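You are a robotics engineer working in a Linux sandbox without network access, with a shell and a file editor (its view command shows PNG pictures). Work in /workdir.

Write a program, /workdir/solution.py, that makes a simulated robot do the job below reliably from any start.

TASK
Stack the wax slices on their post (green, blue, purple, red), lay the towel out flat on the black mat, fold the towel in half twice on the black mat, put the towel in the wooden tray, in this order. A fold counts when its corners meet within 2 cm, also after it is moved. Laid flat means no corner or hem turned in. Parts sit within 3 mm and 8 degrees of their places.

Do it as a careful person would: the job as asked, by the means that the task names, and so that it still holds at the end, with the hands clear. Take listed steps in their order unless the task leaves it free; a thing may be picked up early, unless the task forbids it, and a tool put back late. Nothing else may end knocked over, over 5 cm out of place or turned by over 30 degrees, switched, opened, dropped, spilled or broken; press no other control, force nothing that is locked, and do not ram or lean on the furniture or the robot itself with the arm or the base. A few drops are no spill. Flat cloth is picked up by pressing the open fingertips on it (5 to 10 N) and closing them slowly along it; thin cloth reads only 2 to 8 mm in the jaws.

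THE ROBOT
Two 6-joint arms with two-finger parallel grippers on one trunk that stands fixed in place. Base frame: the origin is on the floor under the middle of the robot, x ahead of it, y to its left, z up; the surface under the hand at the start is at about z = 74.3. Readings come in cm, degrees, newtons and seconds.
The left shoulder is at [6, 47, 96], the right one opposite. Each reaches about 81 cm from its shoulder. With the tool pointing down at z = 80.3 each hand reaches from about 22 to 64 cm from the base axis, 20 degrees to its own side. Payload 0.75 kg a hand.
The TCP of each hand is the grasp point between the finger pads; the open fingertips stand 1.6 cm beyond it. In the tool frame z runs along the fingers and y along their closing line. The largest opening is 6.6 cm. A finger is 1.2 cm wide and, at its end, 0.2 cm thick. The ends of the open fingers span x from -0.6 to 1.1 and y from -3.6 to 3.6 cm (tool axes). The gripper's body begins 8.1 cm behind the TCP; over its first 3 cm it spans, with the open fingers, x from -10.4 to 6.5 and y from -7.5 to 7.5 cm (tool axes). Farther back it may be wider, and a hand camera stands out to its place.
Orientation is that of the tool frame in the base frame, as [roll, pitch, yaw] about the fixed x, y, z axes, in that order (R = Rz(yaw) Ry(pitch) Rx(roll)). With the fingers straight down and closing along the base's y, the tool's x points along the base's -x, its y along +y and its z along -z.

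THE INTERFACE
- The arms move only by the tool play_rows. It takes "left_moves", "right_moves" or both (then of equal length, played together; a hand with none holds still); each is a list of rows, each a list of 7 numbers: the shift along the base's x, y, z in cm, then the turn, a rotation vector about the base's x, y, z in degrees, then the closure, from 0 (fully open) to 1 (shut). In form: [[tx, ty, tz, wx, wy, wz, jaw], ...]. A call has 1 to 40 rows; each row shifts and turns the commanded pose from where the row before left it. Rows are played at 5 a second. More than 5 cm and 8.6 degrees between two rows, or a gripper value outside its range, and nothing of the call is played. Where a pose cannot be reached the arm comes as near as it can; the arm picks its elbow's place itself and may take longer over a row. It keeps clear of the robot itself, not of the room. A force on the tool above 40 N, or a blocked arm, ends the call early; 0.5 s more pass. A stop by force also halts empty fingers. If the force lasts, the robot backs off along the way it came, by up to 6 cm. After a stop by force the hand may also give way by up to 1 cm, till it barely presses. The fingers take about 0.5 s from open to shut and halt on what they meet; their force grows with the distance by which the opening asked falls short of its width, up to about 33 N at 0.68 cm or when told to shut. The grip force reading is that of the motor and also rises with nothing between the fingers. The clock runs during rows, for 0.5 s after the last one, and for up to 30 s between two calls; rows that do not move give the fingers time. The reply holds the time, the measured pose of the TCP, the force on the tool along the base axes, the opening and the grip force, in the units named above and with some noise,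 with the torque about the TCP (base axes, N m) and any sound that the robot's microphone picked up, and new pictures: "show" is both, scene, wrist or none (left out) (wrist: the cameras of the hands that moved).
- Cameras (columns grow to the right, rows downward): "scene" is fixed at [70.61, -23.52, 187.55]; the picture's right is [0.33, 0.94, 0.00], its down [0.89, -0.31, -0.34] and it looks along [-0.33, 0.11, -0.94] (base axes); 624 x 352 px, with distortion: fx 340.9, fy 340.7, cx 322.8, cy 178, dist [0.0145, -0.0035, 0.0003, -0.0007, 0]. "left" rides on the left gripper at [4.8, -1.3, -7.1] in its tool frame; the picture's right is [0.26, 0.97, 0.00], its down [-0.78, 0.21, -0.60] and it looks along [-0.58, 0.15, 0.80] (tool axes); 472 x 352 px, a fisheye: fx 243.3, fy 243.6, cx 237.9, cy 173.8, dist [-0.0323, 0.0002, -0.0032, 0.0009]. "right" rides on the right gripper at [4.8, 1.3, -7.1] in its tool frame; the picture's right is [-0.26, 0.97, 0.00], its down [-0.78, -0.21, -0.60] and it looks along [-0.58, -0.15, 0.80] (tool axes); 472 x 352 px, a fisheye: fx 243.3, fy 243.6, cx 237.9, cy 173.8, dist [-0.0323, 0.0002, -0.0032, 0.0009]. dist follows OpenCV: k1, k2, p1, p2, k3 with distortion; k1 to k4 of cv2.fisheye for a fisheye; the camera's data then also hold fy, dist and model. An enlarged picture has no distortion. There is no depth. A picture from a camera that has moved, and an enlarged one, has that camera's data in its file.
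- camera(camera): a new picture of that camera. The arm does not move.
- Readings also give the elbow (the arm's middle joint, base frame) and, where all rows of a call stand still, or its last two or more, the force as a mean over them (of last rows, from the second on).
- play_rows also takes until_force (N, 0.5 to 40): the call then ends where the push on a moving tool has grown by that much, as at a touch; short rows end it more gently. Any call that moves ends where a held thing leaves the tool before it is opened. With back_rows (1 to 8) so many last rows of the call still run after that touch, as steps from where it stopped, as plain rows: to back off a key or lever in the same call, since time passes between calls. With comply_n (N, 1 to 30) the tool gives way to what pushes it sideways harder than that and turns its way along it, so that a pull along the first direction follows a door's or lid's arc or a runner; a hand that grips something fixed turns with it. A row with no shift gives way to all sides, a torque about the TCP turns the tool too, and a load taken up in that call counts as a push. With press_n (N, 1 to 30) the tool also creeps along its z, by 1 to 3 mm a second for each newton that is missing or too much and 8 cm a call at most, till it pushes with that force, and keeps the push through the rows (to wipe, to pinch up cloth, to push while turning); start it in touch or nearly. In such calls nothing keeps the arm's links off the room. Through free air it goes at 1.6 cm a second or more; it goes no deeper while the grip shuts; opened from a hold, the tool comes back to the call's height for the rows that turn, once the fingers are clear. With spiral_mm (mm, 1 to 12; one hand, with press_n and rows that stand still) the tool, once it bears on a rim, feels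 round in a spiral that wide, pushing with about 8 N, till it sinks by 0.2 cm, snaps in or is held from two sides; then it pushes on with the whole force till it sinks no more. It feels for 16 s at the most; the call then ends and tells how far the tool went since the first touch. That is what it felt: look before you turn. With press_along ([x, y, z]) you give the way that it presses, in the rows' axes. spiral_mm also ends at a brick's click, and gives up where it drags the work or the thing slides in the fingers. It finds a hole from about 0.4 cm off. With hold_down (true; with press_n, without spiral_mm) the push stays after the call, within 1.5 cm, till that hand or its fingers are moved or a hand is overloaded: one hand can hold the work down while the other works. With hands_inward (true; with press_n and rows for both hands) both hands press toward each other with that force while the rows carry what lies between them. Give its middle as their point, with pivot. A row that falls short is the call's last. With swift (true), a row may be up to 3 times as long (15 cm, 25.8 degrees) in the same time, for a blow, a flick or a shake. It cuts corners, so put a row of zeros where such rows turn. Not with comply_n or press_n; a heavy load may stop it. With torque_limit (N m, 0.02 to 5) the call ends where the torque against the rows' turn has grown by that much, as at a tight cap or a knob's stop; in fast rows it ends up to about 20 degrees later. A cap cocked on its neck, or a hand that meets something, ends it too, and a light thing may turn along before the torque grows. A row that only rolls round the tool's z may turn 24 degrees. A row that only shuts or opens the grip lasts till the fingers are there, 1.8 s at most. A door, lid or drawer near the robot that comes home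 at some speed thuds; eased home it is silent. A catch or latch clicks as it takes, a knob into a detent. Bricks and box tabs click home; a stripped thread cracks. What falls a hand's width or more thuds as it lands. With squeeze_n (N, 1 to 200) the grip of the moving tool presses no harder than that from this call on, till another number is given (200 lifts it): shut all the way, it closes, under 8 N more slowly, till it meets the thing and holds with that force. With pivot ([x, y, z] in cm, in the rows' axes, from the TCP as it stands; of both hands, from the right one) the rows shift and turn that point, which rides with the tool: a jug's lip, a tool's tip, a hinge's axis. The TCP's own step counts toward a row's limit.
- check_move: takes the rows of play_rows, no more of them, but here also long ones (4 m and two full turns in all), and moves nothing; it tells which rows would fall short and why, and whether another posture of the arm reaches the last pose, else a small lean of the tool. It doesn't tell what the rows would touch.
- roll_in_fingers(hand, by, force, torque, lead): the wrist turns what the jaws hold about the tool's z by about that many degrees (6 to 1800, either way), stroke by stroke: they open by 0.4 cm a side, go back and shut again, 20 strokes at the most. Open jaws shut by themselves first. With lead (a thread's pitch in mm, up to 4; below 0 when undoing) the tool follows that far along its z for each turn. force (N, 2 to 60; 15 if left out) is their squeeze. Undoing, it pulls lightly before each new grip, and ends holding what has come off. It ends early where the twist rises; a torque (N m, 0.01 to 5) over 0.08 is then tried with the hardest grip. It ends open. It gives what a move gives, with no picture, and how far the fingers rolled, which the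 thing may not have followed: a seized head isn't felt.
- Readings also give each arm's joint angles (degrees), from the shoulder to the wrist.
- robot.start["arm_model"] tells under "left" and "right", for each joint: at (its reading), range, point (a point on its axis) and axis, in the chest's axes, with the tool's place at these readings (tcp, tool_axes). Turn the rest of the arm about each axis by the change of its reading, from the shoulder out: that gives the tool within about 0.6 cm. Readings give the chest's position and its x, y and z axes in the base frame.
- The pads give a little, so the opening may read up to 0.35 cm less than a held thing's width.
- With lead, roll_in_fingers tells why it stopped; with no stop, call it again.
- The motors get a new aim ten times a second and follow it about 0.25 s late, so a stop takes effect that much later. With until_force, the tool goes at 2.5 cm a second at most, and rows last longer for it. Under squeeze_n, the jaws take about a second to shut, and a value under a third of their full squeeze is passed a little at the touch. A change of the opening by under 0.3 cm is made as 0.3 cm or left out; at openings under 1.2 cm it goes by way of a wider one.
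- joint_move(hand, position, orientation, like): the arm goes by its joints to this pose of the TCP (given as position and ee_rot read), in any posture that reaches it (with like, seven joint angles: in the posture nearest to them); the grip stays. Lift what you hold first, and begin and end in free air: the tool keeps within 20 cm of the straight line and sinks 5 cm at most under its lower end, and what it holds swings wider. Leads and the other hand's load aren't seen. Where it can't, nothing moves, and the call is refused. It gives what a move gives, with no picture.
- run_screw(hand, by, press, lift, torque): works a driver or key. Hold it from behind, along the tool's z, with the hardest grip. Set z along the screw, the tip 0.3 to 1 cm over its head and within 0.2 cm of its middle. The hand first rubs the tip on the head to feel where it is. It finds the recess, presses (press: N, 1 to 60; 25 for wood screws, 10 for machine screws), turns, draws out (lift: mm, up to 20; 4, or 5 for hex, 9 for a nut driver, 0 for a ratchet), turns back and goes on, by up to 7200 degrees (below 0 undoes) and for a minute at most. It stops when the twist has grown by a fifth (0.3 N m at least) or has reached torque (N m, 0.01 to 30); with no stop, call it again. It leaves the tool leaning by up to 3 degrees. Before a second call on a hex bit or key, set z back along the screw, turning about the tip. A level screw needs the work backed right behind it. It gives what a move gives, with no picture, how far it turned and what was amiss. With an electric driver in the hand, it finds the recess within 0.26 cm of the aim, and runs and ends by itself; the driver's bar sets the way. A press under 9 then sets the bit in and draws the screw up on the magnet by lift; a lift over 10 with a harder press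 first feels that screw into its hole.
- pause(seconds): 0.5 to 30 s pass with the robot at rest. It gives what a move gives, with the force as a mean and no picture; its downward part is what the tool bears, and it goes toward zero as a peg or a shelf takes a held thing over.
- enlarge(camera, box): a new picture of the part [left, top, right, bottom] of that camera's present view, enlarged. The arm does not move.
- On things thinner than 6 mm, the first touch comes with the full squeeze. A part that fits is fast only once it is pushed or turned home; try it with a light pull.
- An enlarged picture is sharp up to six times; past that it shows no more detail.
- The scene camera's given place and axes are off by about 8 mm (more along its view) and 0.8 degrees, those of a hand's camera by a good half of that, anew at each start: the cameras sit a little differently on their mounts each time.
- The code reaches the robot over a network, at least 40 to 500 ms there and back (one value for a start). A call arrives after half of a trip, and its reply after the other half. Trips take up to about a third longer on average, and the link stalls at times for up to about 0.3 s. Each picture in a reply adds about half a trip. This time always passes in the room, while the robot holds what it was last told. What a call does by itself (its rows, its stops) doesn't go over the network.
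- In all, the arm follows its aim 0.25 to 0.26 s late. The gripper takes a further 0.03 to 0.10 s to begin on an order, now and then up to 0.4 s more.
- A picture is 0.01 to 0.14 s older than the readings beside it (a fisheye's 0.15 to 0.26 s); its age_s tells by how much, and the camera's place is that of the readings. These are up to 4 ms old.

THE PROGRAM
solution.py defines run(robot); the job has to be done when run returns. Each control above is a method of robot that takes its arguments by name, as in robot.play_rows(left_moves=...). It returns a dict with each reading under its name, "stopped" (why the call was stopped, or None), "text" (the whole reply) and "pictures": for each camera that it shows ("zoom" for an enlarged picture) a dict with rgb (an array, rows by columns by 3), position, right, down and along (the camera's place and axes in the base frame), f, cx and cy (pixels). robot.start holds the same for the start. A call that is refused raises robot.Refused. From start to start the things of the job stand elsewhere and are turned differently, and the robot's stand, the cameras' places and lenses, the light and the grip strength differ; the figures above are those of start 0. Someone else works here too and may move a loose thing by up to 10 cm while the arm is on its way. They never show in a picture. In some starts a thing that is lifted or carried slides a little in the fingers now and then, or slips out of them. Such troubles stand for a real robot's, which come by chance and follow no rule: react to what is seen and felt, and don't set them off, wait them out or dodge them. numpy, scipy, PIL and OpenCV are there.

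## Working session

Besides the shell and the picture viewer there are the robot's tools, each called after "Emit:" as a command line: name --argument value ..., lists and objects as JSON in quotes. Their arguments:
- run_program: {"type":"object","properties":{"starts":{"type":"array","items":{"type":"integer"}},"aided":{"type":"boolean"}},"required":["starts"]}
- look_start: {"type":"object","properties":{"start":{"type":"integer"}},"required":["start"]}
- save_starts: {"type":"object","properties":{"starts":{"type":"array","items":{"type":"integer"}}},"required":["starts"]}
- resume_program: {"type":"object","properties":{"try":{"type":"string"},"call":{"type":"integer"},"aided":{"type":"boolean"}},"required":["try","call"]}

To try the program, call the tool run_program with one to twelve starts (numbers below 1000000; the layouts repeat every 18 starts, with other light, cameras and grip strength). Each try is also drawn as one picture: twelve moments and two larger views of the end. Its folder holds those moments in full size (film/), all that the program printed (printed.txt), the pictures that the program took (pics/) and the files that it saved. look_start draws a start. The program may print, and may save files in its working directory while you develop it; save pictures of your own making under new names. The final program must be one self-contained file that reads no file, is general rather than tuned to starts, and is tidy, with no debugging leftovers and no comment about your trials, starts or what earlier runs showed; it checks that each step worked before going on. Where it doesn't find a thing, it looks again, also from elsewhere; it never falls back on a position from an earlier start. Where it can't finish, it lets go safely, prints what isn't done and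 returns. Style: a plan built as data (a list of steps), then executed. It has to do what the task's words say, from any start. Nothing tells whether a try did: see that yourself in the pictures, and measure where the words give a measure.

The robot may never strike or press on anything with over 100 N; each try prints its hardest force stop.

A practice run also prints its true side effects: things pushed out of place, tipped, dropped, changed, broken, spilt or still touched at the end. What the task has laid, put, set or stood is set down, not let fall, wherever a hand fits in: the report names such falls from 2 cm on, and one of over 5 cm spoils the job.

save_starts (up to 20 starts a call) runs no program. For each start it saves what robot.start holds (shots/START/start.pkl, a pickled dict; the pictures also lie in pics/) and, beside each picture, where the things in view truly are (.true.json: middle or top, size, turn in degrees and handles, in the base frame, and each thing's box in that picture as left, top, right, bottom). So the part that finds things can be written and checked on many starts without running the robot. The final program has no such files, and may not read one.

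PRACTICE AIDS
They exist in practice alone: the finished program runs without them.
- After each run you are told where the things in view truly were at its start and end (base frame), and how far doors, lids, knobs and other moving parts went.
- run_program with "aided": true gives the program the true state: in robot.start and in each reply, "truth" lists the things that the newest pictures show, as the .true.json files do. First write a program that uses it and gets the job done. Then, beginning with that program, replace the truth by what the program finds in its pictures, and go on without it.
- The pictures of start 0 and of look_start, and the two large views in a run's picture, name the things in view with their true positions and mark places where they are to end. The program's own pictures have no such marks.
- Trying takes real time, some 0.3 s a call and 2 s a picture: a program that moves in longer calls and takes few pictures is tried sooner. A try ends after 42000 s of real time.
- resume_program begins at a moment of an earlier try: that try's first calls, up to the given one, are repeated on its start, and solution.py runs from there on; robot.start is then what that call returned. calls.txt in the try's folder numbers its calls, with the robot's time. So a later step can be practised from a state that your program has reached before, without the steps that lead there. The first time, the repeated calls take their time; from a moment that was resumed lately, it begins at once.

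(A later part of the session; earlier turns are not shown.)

```bash
cd /workdir && wc -l src/*.py dev/e12.py dev/e14.py && cat dev/build.sh && cat src/f_towel.py
```

```text
  161 src/a_geom.py
  302 src/b_arms.py
  165 src/c_calib.py
  109 src/d_outline.py
  281 src/e_slices.py
  477 src/f_towel.py
   58 src/g_plan.py
   28 dev/e12.py
   35 dev/e14.py
 1616 total
#!/bin/bash
cd /workdir; cat src/*.py dev/dbg.py dev/keys.py "$@" > solution.py; python3 -m py_compile solution.py; date


# ---------------------------------------------------------------- handling cloth

# how far inside the border the inner finger lands, opening, tilt toward the cloth, push (N),
# and how far the hand slides inward for each centimetre that a finger closes
Style = namedtuple("Style", "bite opening tilt press slide")
ONE_LAYER = (Style(2.9, 4.0, 5, 8, 0.9), Style(3.6, 5.2, 10, 10, 0.9), Style(4.8, 6.4, 5, 8, 0.5))
TWO_LAYERS = (Style(2.8, 4.0, 12, 8, 1.0), Style(3.0, 4.6, 12, 10, 1.0))
FOUR_LAYERS = (Style(4.0, 6.2, 30, 4, 1.0), Style(4.6, 6.6, 24, 7, 1.0))


def holds_cloth(arm):
    return arm.command.opening == 0 and 0.06 < arm.reading.opening


def look_at_mat(rig):
    """The outline of the towel on and round the mat, or None."""
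    low, high = rig.mat.middle - 29, rig.mat.middle + 29
    view = rig.look(at=[at_height(corner, MAT_TOP) for corner in Rectangle(rig.mat.middle, (48, 52), 0).corners])
    return towel_in(view, low, high, CLOTH_TOP)


class Pinch:
    """A pinch of the cloth at a spot of its border; pose is None where the arm cannot make it."""

    def __init__(self, rig, arm, spot, inward, facing, styles=ONE_LAYER, at_corner=True):
        self.rig, self.arm, self.spot, self.inward, self.facing = rig, arm, spot, inward, facing
        self.styles, self.at_corner = styles, at_corner
        self.plan(styles[0])

    def plan(self, style):
        """Chooses the pose, best one that closes straight inward and faces as wished."""
        self.style, self.cost, self.pose = style, math.inf, None
        half = style.opening / 2 * heading(style.tilt)
        for skew, way in itertools.product(sorted(range(-60, 61, 10), key=abs)[:13 if self.at_corner else 3], (-90, 90)):
            along = heading(bearing(self.inward) + skew)
            cost = (skew / 45) ** 2 + (wrap(bearing(along) + way - self.facing) / 150) ** 2
            if cost >= self.cost:
                continue
            place = at_height(self.spot + style.bite * unit(self.inward + 0.6 * along) - half[0] * along,
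                              MAT_TOP + TOUCH + max(half[1], 0.25))
            poses = (Pose(place, tool_axes(bearing(along) + way, lean), style.opening).tipped(along, style.tilt)
                     for lean in sorted(range(-20, 43, 2), key=abs))
            pose = self.arm.easiest(poses, 2.5)
            room = min(self.rig.clearance(pose.backed(distance)) for distance in (0, 4, 8))
            cost += 2 * (1 + pose.axes[2, 2]) + max(1.5 - room, 0) * self.at_corner
            if cost < self.cost and self.arm.strain(pose) == 0 and room > 0.5:
                self.cost, self.pose, self.along = cost, pose, along

    def correct(self, view):
        """Moves the pinch to where the hand's camera sees the spot; tells whether it is still there."""
        towel = towel_in(view, self.spot - 8, self.spot + 8, CLOTH_TOP, 0.08, 2.7)
        spot = towel and (towel.corner_like if self.at_corner else towel.edge_like)(self.spot, self.inward, 2.5)
        print("CORRECT", self.arm.name, self.spot, spot)
        if spot is not None:
            self.spot, self.pose = spot, self.pose.but(shift=at_height(spot - self.spot, 0))
        return spot is not None or bool(towel and towel.edge_like(self.spot, self.inward, 2.0) is not None)


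def touch_down(rig, poses):
    """Sets the open fingertips down lightly."""
    rig.follow({arm: [pose.but(shift=1.8 * UP)] * 2 for arm, pose in poses.items()}, step=2.5)
    for arm in poses:
        arm.take_up_lag()
    rig.follow({arm: [pose.but(shift=-0.5 * UP)] for arm, pose in poses.items()}, step=1.2)


def closing(pose, slide):
    """Poses that shut the jaws; the lower finger keeps its height and the hand slides as given."""
    way = pose.opening / 2 * at_height(slide, -abs(pose.axes[2, 1]))
    return [pose, pose] + [pose.but(opening=0, shift=part * way) for part in (0.3, 0.6, 0.85, 1, 1)]


def shut_and_lift(rig, slides, press):
    """Shuts the fingers on the cloth and lifts it a little."""
    rig.follow({arm: closing(arm.aim, slide) for arm, slide in slides.items()},
               press_n=press, press_along=[0, 0, -1], squeeze_n=30)
    rig.follow({arm: [arm.aim.but(shift=4.5 * UP)] for arm in slides}, step=1.5, squeeze_n=200)
    for arm in slides:
        arm.take_up_lag()


def pick(rig, *pinches):
    """Makes the pinches, in their next style where one misses; tells whether all hold."""
    for attempt, style in enumerate(pinches[0].styles):
        for pinch in pinches:
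            pinch.plan(style)
        if not (all(pinch.pose for pinch in pinches) and hover(rig, {pinch.arm: pinch.pose for pinch in pinches})
                and all(pinch.correct(rig.look(pinch.arm)) for pinch in pinches)):
            return False
        touch_down(rig, {pinch.arm: pinch.pose for pinch in pinches})
        for pinch in pinches:
            pinch.hold = pinch.arm.pose.place[:2] + style.opening / 2 * heading(style.tilt)[0] * pinch.along
        slide = style.slide * heading(style.tilt)[0]
        shut_and_lift(rig, {pinch.arm: slide * pinch.along for pinch in pinches}, style.press)
        for pinch in pinches:
            print("HOLD", attempt, pinch.arm.name, pinch.hold - pinch.spot, pinch.along, pinch.arm.reading.opening)
        pinches = [pinch for pinch in pinches if not holds_cloth(pinch.arm)]
        if not pinches:
            return True
    return False


def release_pose(rig, arm, place, facing, inward, best_tilt=28):
    """The pose at a place in which held cloth best leans outward, so that its border falls that way."""
    def drawback(angles):
        swing, lean, tilt = angles
        return (swing / 25) ** 2 + (lean / 25) ** 2 + ((best_tilt - tilt) / 20) ** 2

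    choices = itertools.product((-24, -12, 0, 12, 24), range(-40, 41, 8), range(best_tilt, -36, -7))
    poses = (Pose(place, tool_axes(facing + swing, lean), 0).tipped(inward, tilt)
             for swing, lean, tilt in sorted(choices, key=drawback))
    return rig.easiest(arm, poses)


def lower(rig, poses):
    """Lowers held cloth onto the poses."""
    for height in (0.9, 0):
        for arm in poses:
            arm.take_up_lag()
        rig.follow({arm: [pose.but(shift=height * UP)] * 2 for arm, pose in poses.items()}, step=1.3)


def lifted(pose):
    return [pose, pose.but(shift=4 * UP), pose.but(shift=9 * UP)]


def set_down(rig, poses, widest=FULL_OPENING):
    """Sets held cloth down and lets go; the lower finger keeps its height as it opens."""
    lower(rig, poses)
    paths = {arm: [pose.but(opening=opening, shift=(0.5 + opening / 2 * abs(pose.axes[2, 1])) * UP)
                   for opening in np.linspace(1.8, widest, 4)] for arm, pose in poses.items()}
    rig.follow({arm: [*path, path[-1]] for arm, path in paths.items()})
    rig.follow({arm: lifted(arm.aim) for arm in poses}, step=1.5)


def smooth_down(rig, arm, pose, outward):
    """Sets held cloth down; the inner finger stays while the outer one strokes its border flat."""
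    lower(rig, {arm: pose})
    stroke = np.sign(pose.axes[:2, 1] @ outward) * pose.axes[:, 1]
    rig.go(arm, *[pose.but(opening=opening, shift=min(opening + 0.6, 5.6) / 2 * stroke + 0.3 * UP)
                  for opening in (0, *np.linspace(1.3, 5.6, 8), 5.6)])
    rig.go(arm, *lifted(arm.aim), step=1.5)


def let_go(rig):
    """Lowers what the hands hold to the table and opens them."""
    for arm in rig.arms:
        if holds_cloth(arm):
            rig.go(arm, arm.reaching(at_height(arm.pose.place, CLOTH_TOP + 3), 0, arm.pose.facing, most=45), step=3)
    rig.follow({arm: [arm.aim.but(opening=FULL_OPENING)] * 2 for arm in rig.arms})
    park(rig)


# ---------------------------------------------------------------- laying the towel flat

TENSION = 1.8       # how much farther apart than just taut the soft arms are sent


def near_edge(rig):
    return rig.mat.middle[0] - MAT_SIZE[0] / 2


def middle_line(rig):
    """The y, as nearly between the arms as can be, on which the towel's length fits on the mat."""
    return np.clip(-10, rig.mat.middle[1] - 2.2, rig.mat.middle[1] + 2.2)


def look_for_heap(rig):
    """The outline of the towel anywhere on the table: from above, else from the hands."""
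    park(rig)
    views = (rig.look(arm) for arm in (None, *rig.arms))
    heap = next(filter(None, (towel_in(view, (10, -70), (100, 90), HEAP_TOP, 0.4)
                              for view in itertools.chain(views, side_views(rig)))), None)
    if heap is None:
        raise Failure("the towel is not to be seen")
    return heap


def pick_from_heap(rig, attempt):
    """Pinches the towel's top layer with one hand, near its border."""
    heap = look_for_heap(rig)
    arm = rig.left if heap.box.middle[1] > 0 else rig.right
    rig.go(arm, *[arm.viewing(at_height(heap.box.middle, HEAP_TOP), 36)] * 4, step=4.5)
    heap = towel_in(rig.look(arm), heap.box.middle - 28, heap.box.middle + 28, HEAP_TOP, 0.2)
    if heap is None:
        return
    inner = Rectangle(heap.box.middle, np.maximum(heap.box.size - 6.5 - 1.5 * (attempt % 4), 0.5), heap.box.yaw)
    wish = min(inner.corners, key=lambda corner: length(corner - arm.shoulder[:2]))
    spots = sorted((wish + step for step in itertools.product(range(-16, 17), repeat=2)),
                   key=lambda spot: length(spot - wish) + 10 * max(1.5 - heap.depth(spot), 0))
    pose = rig.easiest(arm, (arm.reaching(at_height(spot, CLOTH_TOP), 3.8, bearing(inner.middle - wish), most=30)
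                             for spot in spots[:150]))
    if hover(rig, {arm: pose}):
        touch_down(rig, {arm: pose})
        shut_and_lift(rig, {arm: np.zeros(2)}, 7)


def trail(rig, arm):
    """Lets the towel hang from one hand and draws it over the mat; returns the way it was drawn, or None."""
    here, near = arm.pose.place, near_edge(rig)
    start = np.array([near + 7, -arm.side * 17 + 0.3 * rig.mat.middle[1], MAT_TOP + 45])
    end = np.array([near + 21, arm.side * 17 + 0.6 * rig.mat.middle[1], MAT_TOP + 15])
    way = [arm.reaching(at_height(here, max(here[2], 98)), 0, lean=20), arm.reaching(at_height(here, 126), 0, lean=50),
           arm.reaching([min(here[0], near + 26), rig.mat.middle[1] / 2, 125], 0, lean=50),
           *[arm.reaching(start, 0, lean=40)] * 3, arm.reaching(end, 0, lean=20)]
    return None if rig.go(arm, *way, step=3.8) else unit((end - start)[:2])


def pick_tail(rig, holder, arm):
    """Pinches the end of the towel that trails behind the holding hand; tells whether both hands hold."""
    park(rig, [arm])
    drawn = trail(rig, holder)
    towel = drawn is not None and look_at_mat(rig)
    if not towel or not towel.corners:
        return False
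    pinches = {corner: Pinch(rig, arm, corner.place, corner.inward, -arm.side * 20) for corner in towel.corners}
    tail = min(pinches, key=lambda corner: pinches[corner].cost + corner.place @ drawn - 5 * corner.neatness)
    return pick(rig, pinches[tail]) and holds_cloth(holder)


def pair_merit(a, b):
    """How likely two tips are the ends of one of the towel's edges, best of a long one."""
    span, way = length(b.place - a.place), unit(b.place - a.place)
    merit = 1.2 * math.exp(-((span - TOWEL_LENGTH + 1) / 6) ** 2) + span / 100
    for corner, toward in ((a, way), (b, -way)):
        off = min(abs(wrap(bearing(edge) - bearing(toward))) for edge in corner.edges)
        merit += corner.neatness * (0.6 + math.exp(-(off / 22) ** 2)) + (150 - corner.angle) / 300
    return merit


def choose_pair(rig, towel):
    """Pinch poses for both hands at the two most promising tips of the towel, or None."""
    best, choice = -math.inf, None
    for a in towel.corners:
        for b in towel.corners:
            across = a.place - b.place
            if length(across) < 20 or abs(wrap(bearing(across) - 90)) > 100 or pair_merit(a, b) < best:
                continue
            pinches = [Pinch(rig, arm, corner.place, corner.inward, bearing(across) - 90 - arm.side * 80)
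                       for arm, corner in zip(rig.arms, (a, b))]
            merit = pair_merit(a, b) - 0.12 * sum(pinch.cost for pinch in pinches)
            if merit > best:
                best, choice = merit, pinches
    return choice


def abreast(rig, waypoints):
    """Paths of both hands through (x, height over the mat, distance between the hands, turn toward each other)."""
    return {arm: [arm.reaching([x, middle_line(rig) + arm.side * span / 2, MAT_TOP + height], 0, -arm.side * facing,
                               lean=min(height, 20)) for x, height, span, facing in waypoints] for arm in rig.arms}


def hand_span(rig):
    return length(rig.left.pose.place - rig.right.pose.place)


def stretch(rig):
    """Holds the towel up between both hands and draws it taut; tells whether they hold it well apart."""
    near, span = near_edge(rig), max(hand_span(rig) - 1, 20)
    x = np.clip((rig.left.pose.place[0] + rig.right.pose.place[0]) / 2, near + 6, near + 18)
    paths = abreast(rig, [(x, 30, span - 4, 80), *[(near + 5, 35, span - slack, 80) for slack in (4, 3, 2, 1, 0)]])
    if rig.follow({arm: [arm.aim.but(shift=5 * UP), *path] for arm, path in paths.items()}):
        return False
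    for _ in range(2):
        rig.follow(abreast(rig, [(near + 5, 35, 43, 80)]), step=0.5, until_force=6)
        print("PULL", span, hand_span(rig))
        if not TOWEL_WIDTH - 1 < hand_span(rig) < TOWEL_LENGTH - 4.5:
            break
    print("TAUT", hand_span(rig))
    return all(map(holds_cloth, rig.arms)) and hand_span(rig) > TOWEL_WIDTH + 0.5


def lay(rig):
    """Drags the towel that hangs between the hands over the table's edge onto the mat."""
    near, span = near_edge(rig), min(hand_span(rig) + TENSION, 37)
    end = near + TOWEL_WIDTH + 1.2
    if not rig.follow(abreast(rig, [(near - 6, 31, span, 80), (near - 6, 28, span, 80), (near + 7, 19, span, 75),
                                    (end - 7, 7, span, 55), (end - 1.5, 3, span, 45)]), step=3):
        set_down(rig, {arm: release_pose(rig, arm, pose.place, pose.facing, heading(-arm.side * 135))
                       for arm, (pose,) in abreast(rig, [(end, 1.1, span, 45)]).items()})


def lies_flat(rig):
    """Whether the whole towel is seen, with four square corners, all on the mat."""
    park(rig)
    towel = rig.towel = look_at_mat(rig)
    if towel:
        print("FLAT?", towel.box.size, round(towel.box.yaw), round(towel.area), [(*c.place.round(1).tolist(), c.square) for c in towel.corners])
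    return bool(towel and sum(corner.square for corner in towel.corners) == 4 and abs(towel.box.yaw) > 75
                and towel.area > 0.95 * TOWEL_LENGTH * TOWEL_WIDTH and rig.mat.outside(towel.points).max() < 0)


def lay_flat(rig):
    """Takes the towel up by ever better tips and lays it down again till it lies flat."""
    better, pairs_left, heap_picks = rig.left, 0, itertools.count()
    for _ in range(24):
        holding = [arm for arm in rig.arms if holds_cloth(arm)]
        if len(holding) == 2:
            if stretch(rig):
                lay(rig)
            elif all(map(holds_cloth, rig.arms)):
                other = rig.other(better)
                rig.go(other, *[other.aim.but(opening=FULL_OPENING)] * 3)
        elif holding:
            better, pairs_left = rig.other(holding[0]), 4
            if not pick_tail(rig, holding[0], better):
                let_go(rig)
        elif lies_flat(rig):
            return True
        else:
            spread = rig.towel and rig.towel.area > 400 and rig.mat.outside(rig.towel.box.middle) < 0
            pair = spread and pairs_left and choose_pair(rig, rig.towel)
            pairs_left = pairs_left - 1 if pair and pick(rig, *pair) else 0
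            if not pair:
                pick_from_heap(rig, next(heap_picks))
    return False


# ---------------------------------------------------------------- folding

# Where the hands let go, from where the corners would meet at once: the cloth draws back a little,
# and the inner layer of the second fold comes out longer than the outer one.
FIRST_FOLD_LEADS = np.array([[-0.45, 0.9], [-0.7, 1.0]])
SECOND_FOLD_LEAD = np.array([0.0, 1.3])


def own_corners(towel):
    """The tips at the corners of a rectangular outline along y: far right, far left, near left, near right."""
    box = Rectangle(towel.box.middle, towel.box.size, 90 + wrap(towel.box.yaw - 90, 180))
    return [min(towel.corners, key=lambda tip: length(tip.place - corner)) for corner in box.corners]


def mirrored(offset, inward, onto):
    """What becomes of an offset from a corner when the corner is turned over onto another."""
    return length(offset) * heading(bearing(onto) + bearing(inward) - bearing(offset))


def first_fold(rig):
    """Lays the far corners on the near ones."""
    far_right, far_left, near_left, near_right = own_corners(rig.towel)
    targets = {Pinch(rig, arm, a.place, a.inward, -arm.side * 45): b
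               for arm, a, b in ((rig.left, far_left, near_left), (rig.right, far_right, near_right))}
    if not all(pinch.pose for pinch in targets) or not pick(rig, *targets):
        return False

    def goals(places):
        poses = {}
        for place, lead, (pinch, target) in zip(places, FIRST_FOLD_LEADS, targets.items()):
            place = place + lead + 0.9 * mirrored(pinch.hold - pinch.spot, pinch.inward, target.inward)
            inward = mirrored(pinch.along, pinch.inward, target.inward)
            facing = bearing(inward) + bearing(pinch.along) - pinch.pose.facing
            poses[pinch.arm] = release_pose(rig, pinch.arm, at_height(place, MAT_TOP + 1.6), facing, inward)
        return poses

    places = [target.place + [0.6, 0] for target in targets.values()]
    rig.follow({arm: [Leg(arm, arm.aim, goal).at(part).but(shift=height * UP)
                      for part, height in ((0.2, 4), (0.5, 8), (0.75, 5.5), (0.88, 2.5), (0.88, 2.5))]
                for arm, goal in goals(places).items()}, step=2)
    for i, (pinch, target) in enumerate(targets.items()):
        below = towel_in(rig.look(pinch.arm), target.place - 8, target.place + 8, CLOTH_TOP, 0.08, 2.2)
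        seen = below and below.corner_like(target.place, target.inward, 2.0)
        print("TARGET", target.place, seen)
        if seen is not None:
            places[i] = seen
    set_down(rig, goals(places))
    return True


def end_of_strip(towel, near, far, inward):
    """The middle of an end of the folded strip, and how far it lies inside of the near corner."""
    guess = near + TOWEL_WIDTH / 4 * unit(far - near)
    middle = towel.edge_like(guess, inward, 3.0)
    middle = guess if middle is None else middle
    return middle, (middle - near) @ inward


def second_fold(rig):
    """Takes both layers of the strip's right end by their middle and lays them on its left end."""
    arm = rig.right
    far_right, far_left, near_left, near_right = (corner.place for corner in own_corners(rig.towel))
    way = unit(near_left + far_left - near_right - far_right)
    start, right_slant = end_of_strip(rig.towel, near_right, far_right, way)
    goal, left_slant = end_of_strip(rig.towel, near_left, far_left, -way)
    pinch = Pinch(rig, arm, start, way, 0, TWO_LAYERS, at_corner=False)
    if not pick(rig, pinch):
        return False
    if not 0.34 < arm.reading.opening < 0.56:
        set_down(rig, {arm: release_pose(rig, arm, at_height(pinch.hold, MAT_TOP + 1.3), pinch.pose.facing, way)})
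        return False
    upright = Pose(pinch.pose.place, tool_axes(pinch.pose.facing, 8), 0)
    drag = next(d for d in range(40) if not arm.strain(upright.but(place=at_height(goal - (2 + d) * way, MAT_TOP + 2.3))))
    print("DRAG", drag)
    if drag:
        rig.go(arm, arm.aim.but(place=at_height(start - (drag - 4.5) * way, MAT_TOP + 5.5)), step=2)
        towel = look_at_mat(rig)
        if not towel or len(towel.corners) < 2:
            raise Failure("the end of the folded towel is not to be seen")
        near, far = (min((tip.place for tip in towel.corners), key=lambda place: length(place - corner + drag * way))
                     for corner in (near_left, far_left))
        goal, left_slant = end_of_strip(towel, near, far, -way)
    rig.go(arm, *[upright.but(place=at_height(goal - back * way, MAT_TOP + height))
                  for back, height in ((27, 9.5), (18, 12), (11, 9), (7, 5.5), (7, 5.5))], step=2)
    below = towel_in(rig.look(arm), goal - 10, goal + 10, CLOTH_TOP, 0.08, 2.2)
    seen = below and below.edge_like(goal, -way, 2.5)
    print("TARGET", goal, seen)
    print("SLANT", left_slant, right_slant)
    goal = ((goal if seen is None else seen) + SECOND_FOLD_LEAD + 0.8 * mirrored(pinch.hold - pinch.spot, way, -way)
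            + 0.4 * (left_slant - right_slant) * way)
    smooth_down(rig, arm, release_pose(rig, arm, at_height(goal, MAT_TOP + 2.3), pinch.pose.facing, -way, 14), way)
    return True


def is_folded(rig, size):
    """Whether the towel lies on the mat as a rectangle of a size, its long side along y."""
    park(rig)
    towel = rig.towel = look_at_mat(rig)
    if towel:
        print("FOLDED?", size, towel.box.size, round(towel.box.yaw), round(towel.area), len(towel.corners))
    return bool(towel and len(towel.corners) >= 4 and np.abs(towel.box.size - size).max() < 3.5
                and towel.area > 0.8 * np.prod(towel.box.size) and rig.mat.outside(towel.points).max() < 0)


# ---------------------------------------------------------------- into the tray

DRAG_TILT = -10


def look_for_tray(rig, closely=False):
    """Finds the tray from above, with the hand's camera if that fails or is asked for; returns the last view."""
    arm, area = rig.right, Rectangle(rig.mat.middle + [-3, -38], (44, 32), 0)
    park(rig)
    view = rig.look()
    tray = find_tray(view, area)
    if closely or tray is None:
        area = area if tray is None else Rectangle(tray.middle, (5, 5), 0)
        rig.go(arm, *[arm.viewing(at_height(area.middle, TRAY_RIM), 36)] * 4)
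        view = rig.look(arm)
        tray = find_tray(view, area) or tray
    if tray is None:
        raise Failure("the wooden tray is not to be seen")
    print("TRAY", tray.middle, tray.size, tray.yaw)
    rig.tray, rig.obstacles["tray"] = tray, tray.border(TRAY_RIM)
    return view


def put_in_tray(rig):
    """Drags the folded towel by its closed end over the rim, so that its layers keep their places."""
    look_for_tray(rig, closely=True)
    arm, tray = rig.right, rig.tray
    far_right, far_left, near_left, near_right = (corner.place for corner in own_corners(rig.towel))
    closed, loose = (far_right + near_right) / 2, (far_left + near_left) / 2
    pinch = Pinch(rig, arm, closed, unit(loose - closed), 0, FOUR_LAYERS, at_corner=False)
    if not pick(rig, pinch):
        return False
    way = heading(tray.yaw - 90)
    start = arm.pose.place[:2]
    end = tray.point([np.clip(tray.local(start)[0], -2, 2), 0]) + (tray.size[1] / 2 - 4) * way
    lead = length(end - start)
    guides = np.array([start, start - 0.15 * lead * pinch.along, end - 0.6 * lead * way, end])
    track = np.array([[(1 - t) ** 3, 3 * t * (1 - t) ** 2, 3 * t * t * (1 - t), t ** 3] for t in np.linspace(0, 1, 12)]) @ guides
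    poses = [Pose(at_height(place, TRAY_RIM + 2.6), tool_axes(bearing(ahead) + 90), 0).tipped(-unit(ahead), DRAG_TILT)
             for place, ahead in zip(track, np.gradient(track, axis=0))]
    rig.go(arm, *poses, step=1.8)
    last = poses[-1].tipped(-way, pinch.style.tilt - DRAG_TILT)
    rig.go(arm, last)
    set_down(rig, {arm: last.but(place=at_height(end, TRAY_FLOOR + 1.6))}, 4.6)
    return True


def is_in_tray(rig):
    view, tray = look_for_tray(rig, closely=True), rig.tray
    towel = rig.towel = towel_in(view, tray.middle - 22, tray.middle + 22, TRAY_FLOOR + 1)
    if towel:
        print("INTRAY?", towel.box.size, round(towel.area), tray.outside(towel.points).max(), tray.local(towel.box.middle))
    return bool(towel and towel.area > 150 and tray.outside(towel.points).max() < 3)
```

```bash
cd /workdir && cat src/g_plan.py dev/e12.py dev/e14.py
```

```text
# ---------------------------------------------------------------- the plan

def survey(rig):
    """Finds the things that the hands have to keep clear of."""
    look_for_tray(rig)
    look_for_post(rig)
    heap = look_for_heap(rig).box
    rig.tub_rim = Rectangle(heap.middle, heap.size + 1.5, heap.yaw).border(TUB_RIM)
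    return True


# `do` and `check` tell whether they worked, `release` frees the hands if not. A step that `builds_on`
# the one before is tried again only while the check of that one still holds; else the plan goes back.
Step = namedtuple("Step", "name do check release tries builds_on", defaults=[False])

PLAN = [
    Step("find the black mat", calibrate, lambda rig: rig.mat is not None, let_go, 2),
    Step("find the tray, the post and the towel", survey, lambda rig: rig.post is not None, let_go, 2),
    *[Step(f"stack the {wax.colour} slice", partial(stack, wax=wax), partial(is_stacked, wax=wax), put_slice_aside, 6)
      for wax in SLICES],
    Step("lay the towel out flat", lay_flat, lies_flat, let_go, 3),
    Step("fold the towel once", first_fold, partial(is_folded, size=(TOWEL_LENGTH, TOWEL_WIDTH / 2)), let_go, 6, True),
    Step("fold the towel again", second_fold, partial(is_folded, size=(TOWEL_LENGTH / 2, TOWEL_WIDTH / 2)), let_go, 6, True),
    Step("put the towel in the tray", put_in_tray, is_in_tray, let_go, 4, True),
]


def attempt(rig, *actions):
    """Whether all the actions work, one after the other."""
    try:
        return all(action(rig) for action in actions)
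    except (Failure, rig.robot.Refused) as trouble:
        print(trouble)
        return False


def execute(rig, plan):
    """Works through a plan; returns the steps that are left undone."""
    index, tries = 0, [step.tries for step in plan]
    while index < len(plan) and tries[index]:
        step = plan[index]
        tries[index] -= 1
        if attempt(rig, step.do, step.check):
            index += 1
            continue
        attempt(rig, step.release)
        while plan[index].builds_on and not attempt(rig, plan[index - 1].check):
            index -= 1
    return plan[index:]


def run(robot):
    rig = Rig(robot)
    undone = execute(rig, PLAN)
    attempt(rig, park)
    print("Not done: " + ", ".join(step.name for step in undone) if undone else "All steps are done.")
# the whole plan, with the true offsets logged after each step, and inspection pictures
def corners(): return np.array(TRUTH['towel']['own_corners'])
ABCD=[0,1,2,3]
def inspect(rig,spots):
    for swing,lean,d in ((-28,20,30),(28,20,30)):
        rig.follow({a:[a.viewing(at_height(p,75.3),d,swing,lean)]*3 for a,p in spots.items()},step=4.5)
        for a,p in spots.items(): rig.look(a,at=box_round(at_height(p,74.3),6,2.7))
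def told(step):
    def do(rig):
        print('STEP',step.name); ok=step.do(rig); print('DID',step.name,ok); return ok
    def check(rig):
        ok=step.check(rig); print('CHECK',step.name,ok)
        if 'slice' in step.name and 'rings' in TRUTH:
            p=np.array(TRUTH['stepped ring post']['centre'])-[0,0,4.72]; print('RINGS',[np.array(o['centre'])-p for o in TRUTH['rings']],p)
        if 'towel' not in TRUTH: return ok
        c=corners()
        if 'flat' in step.name and ok:
            o=np.argsort(c[:,0]); A,D=sorted(o[:2],key=lambda j:-c[j,1]); B,C=sorted(o[2:],key=lambda j:-c[j,1]); ABCD[:]=A,B,C,D; print('ABCD',*ABCD); print('LAID',c[ABCD].tolist(),TRUTH['towel'].get('lies_open'))
        if step.name.startswith(('fold','put')):
            A,B,C,D=c[ABCD]
            print('OFFSETS',step.name.replace(' ','_'),'B-A',B-A,'C-D',C-D,'D-A',D-A,'max %.1f'%max(length((p-q)[:2]) for p in c for q in c))
            if ok and INSPECT: inspect(rig,{rig.left:A,rig.right:D} if 'once' in step.name else {(rig.left if A[1]>0 else rig.right):A}); park(rig)
        return ok
    return step._replace(do=do,check=check)
INSPECT=True
PLAN=[told(s) for s in PLAN]
_run=run
def run(robot): _run(Spy(robot))
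# drag tilt variants + corner views, three cycles; use after e12.py
import sys,random
INSPECT=False
VAR=dict(n=-1)
def peering(rig,arm,point,inward,swing,lean):
    sight=unit(-FINGERTIPS-arm.camera_place)
    def at(d,lean):
        axes=tool_axes(0,lean); axes=turn(UP*(bearing(inward)+swing-bearing(axes@sight)))@axes
        return Pose(point-axes@(arm.camera_place+d*sight),axes,FULL_OPENING)
    return rig.easiest(arm,(at(d,lean+more) for more in (0,6,12,18) for d in (23,27,31)))
def peer(rig,spots):
    for i,(swing,lean) in enumerate(((-9,-4),(9,-4),(9,12),(-9,12))):
        P={a:peering(rig,a,at_height(t.place+t.inward,75.3),t.inward,swing,lean) for a,t in spots.items()}
        rig.follow({a:[p.but(shift=6*UP)]*(i==0)+[p]*3 for a,p in P.items()},step=4.5)
        for a,t in spots.items(): rig.look(a,at=box_round(at_height(t.place+t.inward,74.6),3,1.5))
def choose(rig):
    global DRAG_TILT
    VAR['n']+=1; k=VAR.setdefault('k',int(abs(rig.lenses['scene'].position[0])*100))+VAR['n']
    DRAG_TILT=(0,-25)[k%2]
    print('VARIANT wide still 1.8',DRAG_TILT); return True
def zoomed(step):
    def check(rig):
        ok=step.check(rig)
        if ok and 'flat' not in step.name:
            if 'once' in step.name: c=own_corners(rig.towel); peer(rig,{rig.left:c[2],rig.right:c[3]})
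            else:
                box=rig.towel.box; yaw=wrap(box.yaw,90); t=copy.copy(max(rig.towel.corners,key=lambda t:t.place@heading(135+yaw))); t.inward=heading(yaw-45)
                peer(rig,{(rig.left if t.place[1]>-2 else rig.right):t})
            park(rig)
        return ok
    return step._replace(check=check)
PLAN=PLAN[:2]+([Step('choose',choose,lambda rig:True,let_go,1)]+[zoomed(s) for s in PLAN[-4:]])*3
_attempt=attempt
def attempt(rig,*a):
    return time.time()-_t0<5500 and _attempt(rig,*a)
```

```bash
cd /workdir && cat src/a_geom.py src/b_arms.py
```

```text
import copy
import itertools
import math
import re
from collections import namedtuple
from functools import partial

import cv2
import numpy as np
from scipy import ndimage
from scipy.optimize import least_squares
from scipy.spatial.transform import Rotation

UP = np.array([0.0, 0.0, 1.0])


# ---------------------------------------------------------------- geometry

def unit(v):
    v = np.asarray(v, float)
    return v / max(np.linalg.norm(v), 1e-9)


def length(v):
    return float(np.linalg.norm(v))


def at_height(p, z):
    return np.array([p[0], p[1], z], float)


def heading(degrees):
    return np.array([math.cos(math.radians(degrees)), math.sin(math.radians(degrees))])


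def bearing(v):
    return math.degrees(math.atan2(v[1], v[0]))


def wrap(degrees, period=360.0):
    return (degrees + period / 2) % period - period / 2


def turn(vector):
    """Rotation matrix of a rotation vector in degrees."""
    return Rotation.from_rotvec(np.asarray(vector, float), degrees=True).as_matrix()


def turn_vector(matrix):
    return Rotation.from_matrix(matrix).as_rotvec(degrees=True)


class View:
    """A picture with its camera; axes holds right, down and along as columns."""

    def __init__(self, picture):
        self.rgb = np.asarray(picture["rgb"], np.uint8)
        self.position = np.array(picture["position"], float)
        axes = np.column_stack([picture["right"], picture["down"], picture["along"]])
        self.axes = Rotation.from_matrix(axes).as_matrix()
        self.focal = np.array([picture["f"], picture.get("fy", picture["f"])], float)
        self.centre = np.array([picture["cx"], picture["cy"]], float)
        self.model = picture.get("model")
        self.dist = np.array(picture.get("dist", []), float)

    def project(self, points):
        """Pixels of base-frame points."""
        p = (np.asarray(points, float) - self.position) @ self.axes
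        if self.model == "fisheye":
            r = np.maximum(np.hypot(p[..., 0], p[..., 1]), 1e-9)
            t = np.arctan2(r, p[..., 2])
            bent = t * (1 + sum(k * t ** (2 * i + 2) for i, k in enumerate(self.dist)))
            xy = p[..., :2] * (bent / r)[..., None]
        else:
            xy = p[..., :2] / np.maximum(p[..., 2:], 1e-3)
            if self.dist.size:
                k1, k2, p1, p2, k3 = self.dist
                x, y = np.moveaxis(np.clip(xy, -1.6, 1.6), -1, 0)
                s = x * x + y * y
                gain = 1 + s * (k1 + s * (k2 + s * k3))
                xy = np.stack([x * gain + 2 * p1 * x * y + p2 * (s + 2 * x * x),
                               y * gain + p1 * (s + 2 * y * y) + 2 * p2 * x * y], -1)
        return xy * self.focal + self.centre

    def rays(self, pixels):
        """Unit directions in the base frame through pixels."""
        pixels = np.asarray(pixels, float)
        xy = ((pixels - self.centre) / self.focal).reshape(-1, 2)
        if self.model == "fisheye":
            bent = np.maximum(np.hypot(*xy.T), 1e-9)
            t = bent.copy()
            for _ in range(8):
                t = bent / (1 + sum(k * t ** (2 * i + 2) for i, k in enumerate(self.dist)))
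            d = np.column_stack([xy * (np.sin(t) / bent)[:, None], np.cos(t)])
        else:
            if self.dist.size:
                xy = cv2.undistortPoints(xy[:, None], np.eye(3), self.dist)[:, 0]
            d = np.column_stack([xy, np.ones(len(xy))])
            d /= np.linalg.norm(d, axis=1, keepdims=True)
        return (d @ self.axes.T).reshape(pixels.shape[:-1] + (3,))

    def on_level(self, pixels, z):
        """Where the rays through pixels meet the level plane at height z."""
        d = self.rays(pixels)
        return self.position + d * ((z - self.position[2]) / np.minimum(d[..., 2:], -1e-3))

    def moved(self, change):
        """The same picture with its camera shifted (cm) and turned (degrees) by change[:3], change[3:]."""
        view = copy.copy(self)
        view.position, view.axes = self.position + change[:3], turn(change[3:]) @ self.axes
        return view


def sample(image, pixels):
    """Image values at a two-dimensional array of pixels; zero outside the image."""
    return cv2.remap(image, np.asarray(pixels, np.float32), None, cv2.INTER_LINEAR)


class TopView:
    """A picture redrawn on a level plane: rows run along the base's x, columns along its y."""

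    def __init__(self, view, low, high, z, cell):
        self.low, self.z, self.cell = np.array(low[:2], float), z, cell
        x, y = np.meshgrid(np.arange(low[0], high[0], cell), np.arange(low[1], high[1], cell), indexing="ij")
        self.xy = np.stack([x, y], -1)
        self.pixels = view.project(np.stack([x, y, np.full_like(x, z)], -1))
        self.rgb = sample(view.rgb, self.pixels)
        self.seen = sample(np.ones(view.rgb.shape[:2], np.float32), self.pixels) > 0.99


class Rectangle:
    """A level rectangle; size[0] is measured along the bearing `yaw`."""

    def __init__(self, middle, size, yaw):
        self.middle, self.size, self.yaw = np.array(middle[:2], float), np.array(size, float), yaw
        self.axes = np.array([heading(yaw), heading(yaw + 90)])
        self.corners = self.point(np.array([[-1, -1], [1, -1], [1, 1], [-1, 1]]) * self.size / 2)

    def point(self, local):
        return self.middle + np.asarray(local, float) @ self.axes

    def local(self, points):
        return (np.asarray(points, float)[..., :2] - self.middle) @ self.axes.T

    def outside(self, points):
        """How far points lie outside the rectangle; below zero inside."""
        return (np.abs(self.local(points)) - self.size / 2).max(-1)

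    def border(self, z):
        """Points along the rectangle's sides at a height."""
        return np.array([at_height(a + part * (b - a), z) for a, b in zip(self.corners, np.roll(self.corners, 1, 0))
                         for part in np.arange(12) / 12])


def box_round(point, radius, height=0.0):
    """The corners of an upright box that stands on a point."""
    return [point + corner for corner in itertools.product((-radius, radius), (-radius, radius), (0, height))]


def circle_round(point, radius):
    return np.array([point + at_height(radius * heading(angle), 0) for angle in range(0, 360, 30)])


# ---------------------------------------------------------------- arms

FULL_OPENING = 6.6
FINGERTIPS = np.array([0.3, 0.0, 1.6])      # the middle between the fingertips, in the tool frame
HAND_BOXES = np.array([[[-1.2, -3.5, -4.0], [1.2, 3.5, 0.0]],          # from FINGERTIPS, in the tool frame
                       [[-2.8, -5.5, -9.7], [2.8, 5.5, -4.0]],
                       [[-10.7, -7.5, -15.0], [6.5, 7.5, -8.7]]])
MAX_ROWS = 40
SPARE_REACH = 1.5


def tool_axes(facing, lean=0.0):
    """Fingers down, closing square to the bearing `facing`, their tips swung toward it by `lean`."""
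    return turn(UP * facing) @ turn([0, -lean, 0]) @ np.diag([-1.0, 1.0, -1.0])


class Pose:
    """Place of the middle between the fingertips, axes of the tool and opening of the jaws."""

    def __init__(self, place, axes, opening):
        self.place, self.axes, self.opening = np.array(place, float), axes, opening

    @property
    def tcp(self):
        return self.place - self.axes @ FINGERTIPS

    @property
    def facing(self):
        return bearing(self.axes[:, 1]) - 90

    def but(self, place=None, axes=None, opening=None, shift=(0, 0, 0)):
        return Pose((self.place if place is None else np.array(place, float)) + shift,
                    self.axes if axes is None else axes,
                    self.opening if opening is None else opening)

    def moved(self, change):
        return self.but(shift=change[:3], axes=turn(change[3:]) @ self.axes)

    def tipped(self, toward, angle):
        """The pose with the fingers swung toward a level direction."""
        return self.but(axes=turn(angle * np.cross(at_height(toward, 0), UP)) @ self.axes)

    def backed(self, distance):
        return self.but(shift=-distance * self.axes[:, 2])

    def clearance(self, points):
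        """The least distance from the hand to any of the points."""
        local, boxes = ((points - self.place) @ self.axes)[:, None], HAND_BOXES.copy()
        boxes[0, :, 1] *= max(self.opening, 4) / FULL_OPENING
        return np.maximum(boxes[:, 0] - local, local - boxes[:, 1]).max(-1).min()

    def change_from(self, other):
        return np.r_[self.place - other.place, turn_vector(self.axes @ other.axes.T)]


class Arm:
    """One arm: its build, the errors of its readings, and what it was last told."""

    def __init__(self, name, start):
        self.name, self.side = name, 1 if name == "left" else -1
        model = start["arm_model"][name]
        points = np.array(model["point"], float)
        self.shoulder = points[1] + start["chest position"]
        self.upper, self.fore = length(points[3] - points[1]), length(points[5] - points[3])
        self.tool = length(model["tcp"] - points[5])
        self.joint_errors, self.camera_error = np.zeros(6), np.zeros(3)
        self.update(start)
        camera = View(start["pictures"][name])
        self.camera_place = (camera.position - self.reading.place) @ self.reading.axes
        self.camera_axes = self.reading.axes.T @ camera.axes
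        self.command = self.reading.but(opening=FULL_OPENING)

    def update(self, reply):
        axes = Rotation.from_euler("xyz", reply[self.name + "_ee_rot"], degrees=True).as_matrix()
        self.reading = Pose(reply[self.name + "_position"] + axes @ FINGERTIPS, axes,
                            reply[self.name + "_opening"])
        self.force = np.array(reply[self.name + "_wrist_force"], float)

    @property
    def pose(self):
        """Where the fingertips are."""
        return self.to_true(self.reading)

    @property
    def aim(self):
        """Where the fingertips were told to be."""
        return self.to_true(self.command)

    def take_up_lag(self):
        """Counts further moves from where the hand has really got to."""
        self.command = self.reading.but(opening=self.command.opening)

    def to_true(self, pose):
        return pose.moved(self.jacobian(pose) @ self.joint_errors)

    def to_reading(self, pose):
        guess = pose.moved(-self.jacobian(pose) @ self.joint_errors)
        return pose.moved(-self.jacobian(guess) @ self.joint_errors)

    def outward(self, place):
        """Bearing from the shoulder to a place."""
        return bearing(np.asarray(place[:2]) - self.shoulder[:2])

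    def swing(self, pose):
        """How far the hand is turned about the vertical against the arm."""
        return wrap(pose.facing - self.outward(pose.place))

    def wrist(self, pose):
        return pose.tcp - self.tool * pose.axes[:, 2]

    def elbow(self, wrist):
        reach = wrist - self.shoulder
        spread = (self.upper ** 2 + reach @ reach - self.fore ** 2) / (2 * self.upper * length(reach))
        rise = math.asin(unit(reach)[2]) + math.acos(min(spread, 1))
        return self.shoulder + self.upper * (math.cos(rise) * unit(at_height(reach, 0)) + math.sin(rise) * UP)

    def spare_reach(self, pose):
        """How much farther from the shoulder the wrist could go at its height."""
        reach = self.wrist(pose) - self.shoulder
        lowest = math.radians(10)
        if reach[2] > (self.upper + self.fore) * math.sin(lowest):
            limit = math.sqrt(max((self.upper + self.fore) ** 2 - reach[2] ** 2, 0))
        else:
            drop = self.upper * math.sin(lowest) - reach[2]
            limit = self.upper * math.cos(lowest) + math.sqrt(max(self.fore ** 2 - drop ** 2, 0))
        return limit - length(reach[:2])

    def strain(self, pose, spare=SPARE_REACH):
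        """Zero for an easy pose; grows toward a stretched arm, a straight wrist and the last joint's ends."""
        pose = pose.moved(-self.jacobian(pose) @ self.joint_errors)
        wrist, (_, closing, along) = self.wrist(pose), pose.axes.T
        forearm = unit(wrist - self.elbow(wrist))
        hinge = np.cross(forearm, along)
        bend = bearing([forearm @ along, length(hinge)])
        droop = math.degrees(math.asin(np.clip(hinge @ unit(np.cross(UP, forearm)), -1, 1)))
        roll = self.swing(pose) + wrap(bearing([hinge @ closing, np.cross(closing, hinge) @ along]) - self.swing(pose))
        return (max(spare - self.spare_reach(pose), 0) + max(17 - bend, 4 - droop, 0) / 4
                + max(abs(roll) - 160, abs(self.swing(pose)) - 160, 0) / 8)

    def reaching(self, place, opening, facing=None, lean=0.0, most=90.0, spare=2.5):
        """The pose at a place whose lean is the nearest to `lean` that the arm takes with ease."""
        facing = self.outward(place) if facing is None else facing
        leans = sorted(np.arange(0, max(most, lean) + 1, 2.0), key=lambda angle: abs(angle - lean))
        return self.easiest((Pose(place, tool_axes(facing, angle), opening) for angle in leans), spare)

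    def within_reach(self, pose, spare):
        """The pose, tipped from or toward the shoulder as far as it takes to reach it."""
        out = heading(self.outward(pose.place))
        return self.easiest((pose.tipped(out, angle) for angle in sorted(range(-40, 41, 2), key=abs)), spare)

    def easiest(self, poses, spare):
        """The first of the poses that is no strain, else the one that is the least."""
        strains = {}
        for pose in poses:
            strains[pose] = self.strain(pose, spare)
            if strains[pose] == 0:
                break
        return min(strains, key=strains.get)

    def viewing(self, point, distance, swing=0.0, lean=0):
        """A pose in which the hand's camera has a point at that distance in the free part of its picture."""
        sight = self.camera_place + distance * unit([-0.22, 0, 1])
        turns = (tool_axes(self.outward(point) + swing, angle)
                 for angle in sorted(range(0, 70, 2), key=lambda angle: abs(angle - lean)))
        return self.easiest((Pose(point - axes @ sight, axes, FULL_OPENING) for axes in turns), 3.0)

    def jacobian(self, pose):
        """Shift (cm) and turn (degrees) of the fingertips for one degree of each joint."""
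        wrist = self.wrist(pose)
        elbow = self.elbow(wrist)
        across, forearm, along = unit(np.cross(UP, wrist - self.shoulder)), unit(wrist - elbow), pose.axes[:, 2]
        axes = np.array([UP, across, across, forearm, unit(np.cross(forearm, along) + 0.05 * across), along])
        points = np.array([self.shoulder, self.shoulder, elbow, wrist, wrist, wrist])
        return np.vstack([np.radians(np.cross(axes, pose.place - points)).T, axes.T])

    def reading_at(self, view):
        """The reading of the fingertips that belongs to an uncorrected picture of the hand's camera."""
        axes = view.axes @ self.camera_axes.T
        return Pose(view.position - axes @ self.camera_place, axes, self.reading.opening)

    def camera_at(self, view, pose):
        """A picture with its camera put where it is when the fingertips have the given pose."""
        view = copy.copy(view)
        view.position = pose.place + pose.axes @ (self.camera_place + self.camera_error)
        view.axes = pose.axes @ self.camera_axes
        return view


class Leg:
    """A straight move between two poses that turns the wrist the way its range allows."""

    def __init__(self, arm, start, end):
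        self.start, self.end = start, end
        self.spin = UP * (arm.swing(end) - arm.swing(start) + arm.outward(end.place) - arm.outward(start.place))
        self.tip = turn_vector(turn(-self.spin) @ end.axes @ start.axes.T)

    def rows(self, step, spin):
        return max(math.ceil(max(length(self.end.place - self.start.place) / step,
                                 length(self.spin + self.tip) / spin) - 0.01), 1)

    def at(self, part):
        return self.end.but(shift=(part - 1) * (self.end.place - self.start.place),
                            axes=turn(part * self.spin) @ turn(part * self.tip) @ self.start.axes)


def cut_into_rows(paths, step, spin, spare):
    """The arms' paths, brought within reach, in steps of at most so many centimetres and degrees."""
    tracks = {arm: [arm.aim] for arm in paths}
    for goals in zip(*paths.values()):
        legs = [Leg(arm, tracks[arm][-1], arm.within_reach(goal, spare)) for arm, goal in zip(paths, goals)]
        count = max(leg.rows(step, spin) for leg in legs)
        for track, leg in zip(tracks.values(), legs):
            track += [leg.at(row / count) for row in range(1, count + 1)]
    return {arm: track[1:] for arm, track in tracks.items()}


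def fell_short(reply):
    """The number of the row at which a move ended out of reach, or 0."""
    found = re.search(r"out of reach.*?row (\d+)", reply["text"])
    return int(found[1]) if found else 0


class Rig:
    """The robot: plays waypoints as rows and takes pictures with corrected cameras."""

    def __init__(self, robot):
        self.robot = robot
        self.arms = self.left, self.right = Arm("left", robot.start), Arm("right", robot.start)
        self.lenses = {name: View(picture) for name, picture in robot.start["pictures"].items()}
        self.scene_error = np.zeros(6)
        self.mat = self.post = self.tub_rim = self.tray = self.towel = None
        self.obstacles = {}

    def follow(self, paths, step=4.0, spin=7.5, **options):
        """Moves arms through equally long lists of poses; returns why it stopped early, or None."""
        spare = SPARE_REACH
        paths = cut_into_rows(paths, step, spin, spare)
        while any(paths.values()):
            paths = cut_into_rows(paths, 4.7, 8.0, spare)
            reply = self.play({arm: [arm.to_reading(pose) for pose in path[:MAX_ROWS]]
                               for arm, path in paths.items()}, **options)
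            short_row = fell_short(reply)
            spare += 1.5 * bool(short_row)
            if reply["stopped"] or spare > 5:
                return reply["stopped"] or "out of reach"
            paths = {arm: path[short_row:] or path[-1:] if short_row else path[MAX_ROWS:]
                     for arm, path in paths.items()}
        return None

    def other(self, arm):
        return self.arms[arm is self.left]

    def clearance(self, pose, *more_obstacles):
        return min(map(pose.clearance, (*self.obstacles.values(), *more_obstacles)), default=math.inf)

    def easiest(self, arm, poses, *more_obstacles):
        """The first of the poses that is no strain and has room, else the one that comes nearest to that."""
        flaws = {}
        for pose in poses:
            room = min(self.clearance(pose.backed(distance), *more_obstacles) for distance in (0, 5))
            flaws[pose] = arm.strain(pose) + max(1.5 - room, 0)
            if flaws[pose] == 0:
                break
        return min(flaws, key=flaws.get)

    def go(self, arm, *poses, **options):
        return self.follow({arm: poses}, **options)

    def play(self, commands, **options):
        rows = {}
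        for arm, poses in commands.items():
            rows[arm.name + "_moves"] = [
                [*map(float, b.tcp - a.tcp), *map(float, b.change_from(a)[3:]),
                 float(np.clip(1 - b.opening / FULL_OPENING, 0, 1))]
                for a, b in zip([arm.command, *poses], poses)]
        reply = self.robot.play_rows(**rows, **options)
        self.reply = reply
        stopped = reply["stopped"] or fell_short(reply)
        for arm in self.arms:
            arm.update(reply)
        for arm, poses in commands.items():
            arm.command = arm.reading.but(opening=poses[-1].opening) if stopped else poses[-1]
        return reply

    def look(self, arm=None, at=None):
        """A picture of an arm's camera or the scene camera, enlarged round the points `at` if given."""
        name = arm.name if arm else "scene"
        if at is None:
            view = View(self.robot.camera(camera=name)["pictures"][name])
        else:
            lens = self.lenses[name]
            lens = arm.camera_at(lens, arm.pose) if arm else lens.moved(self.scene_error)
            pixels, size = lens.project(np.reshape(at, (-1, 3))), np.array(lens.rgb.shape[1::-1])
            low = np.clip(pixels.min(0), 0, size - 40)
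            box = [*map(int, low), *map(int, np.clip(pixels.max(0), low + 40, size))]
            view = View(self.robot.enlarge(camera=name, box=box)["pictures"]["zoom"])
        if arm is None:
            return view.moved(self.scene_error)
        arm.reading = arm.reading_at(view)
        return arm.camera_at(view, arm.pose)
```

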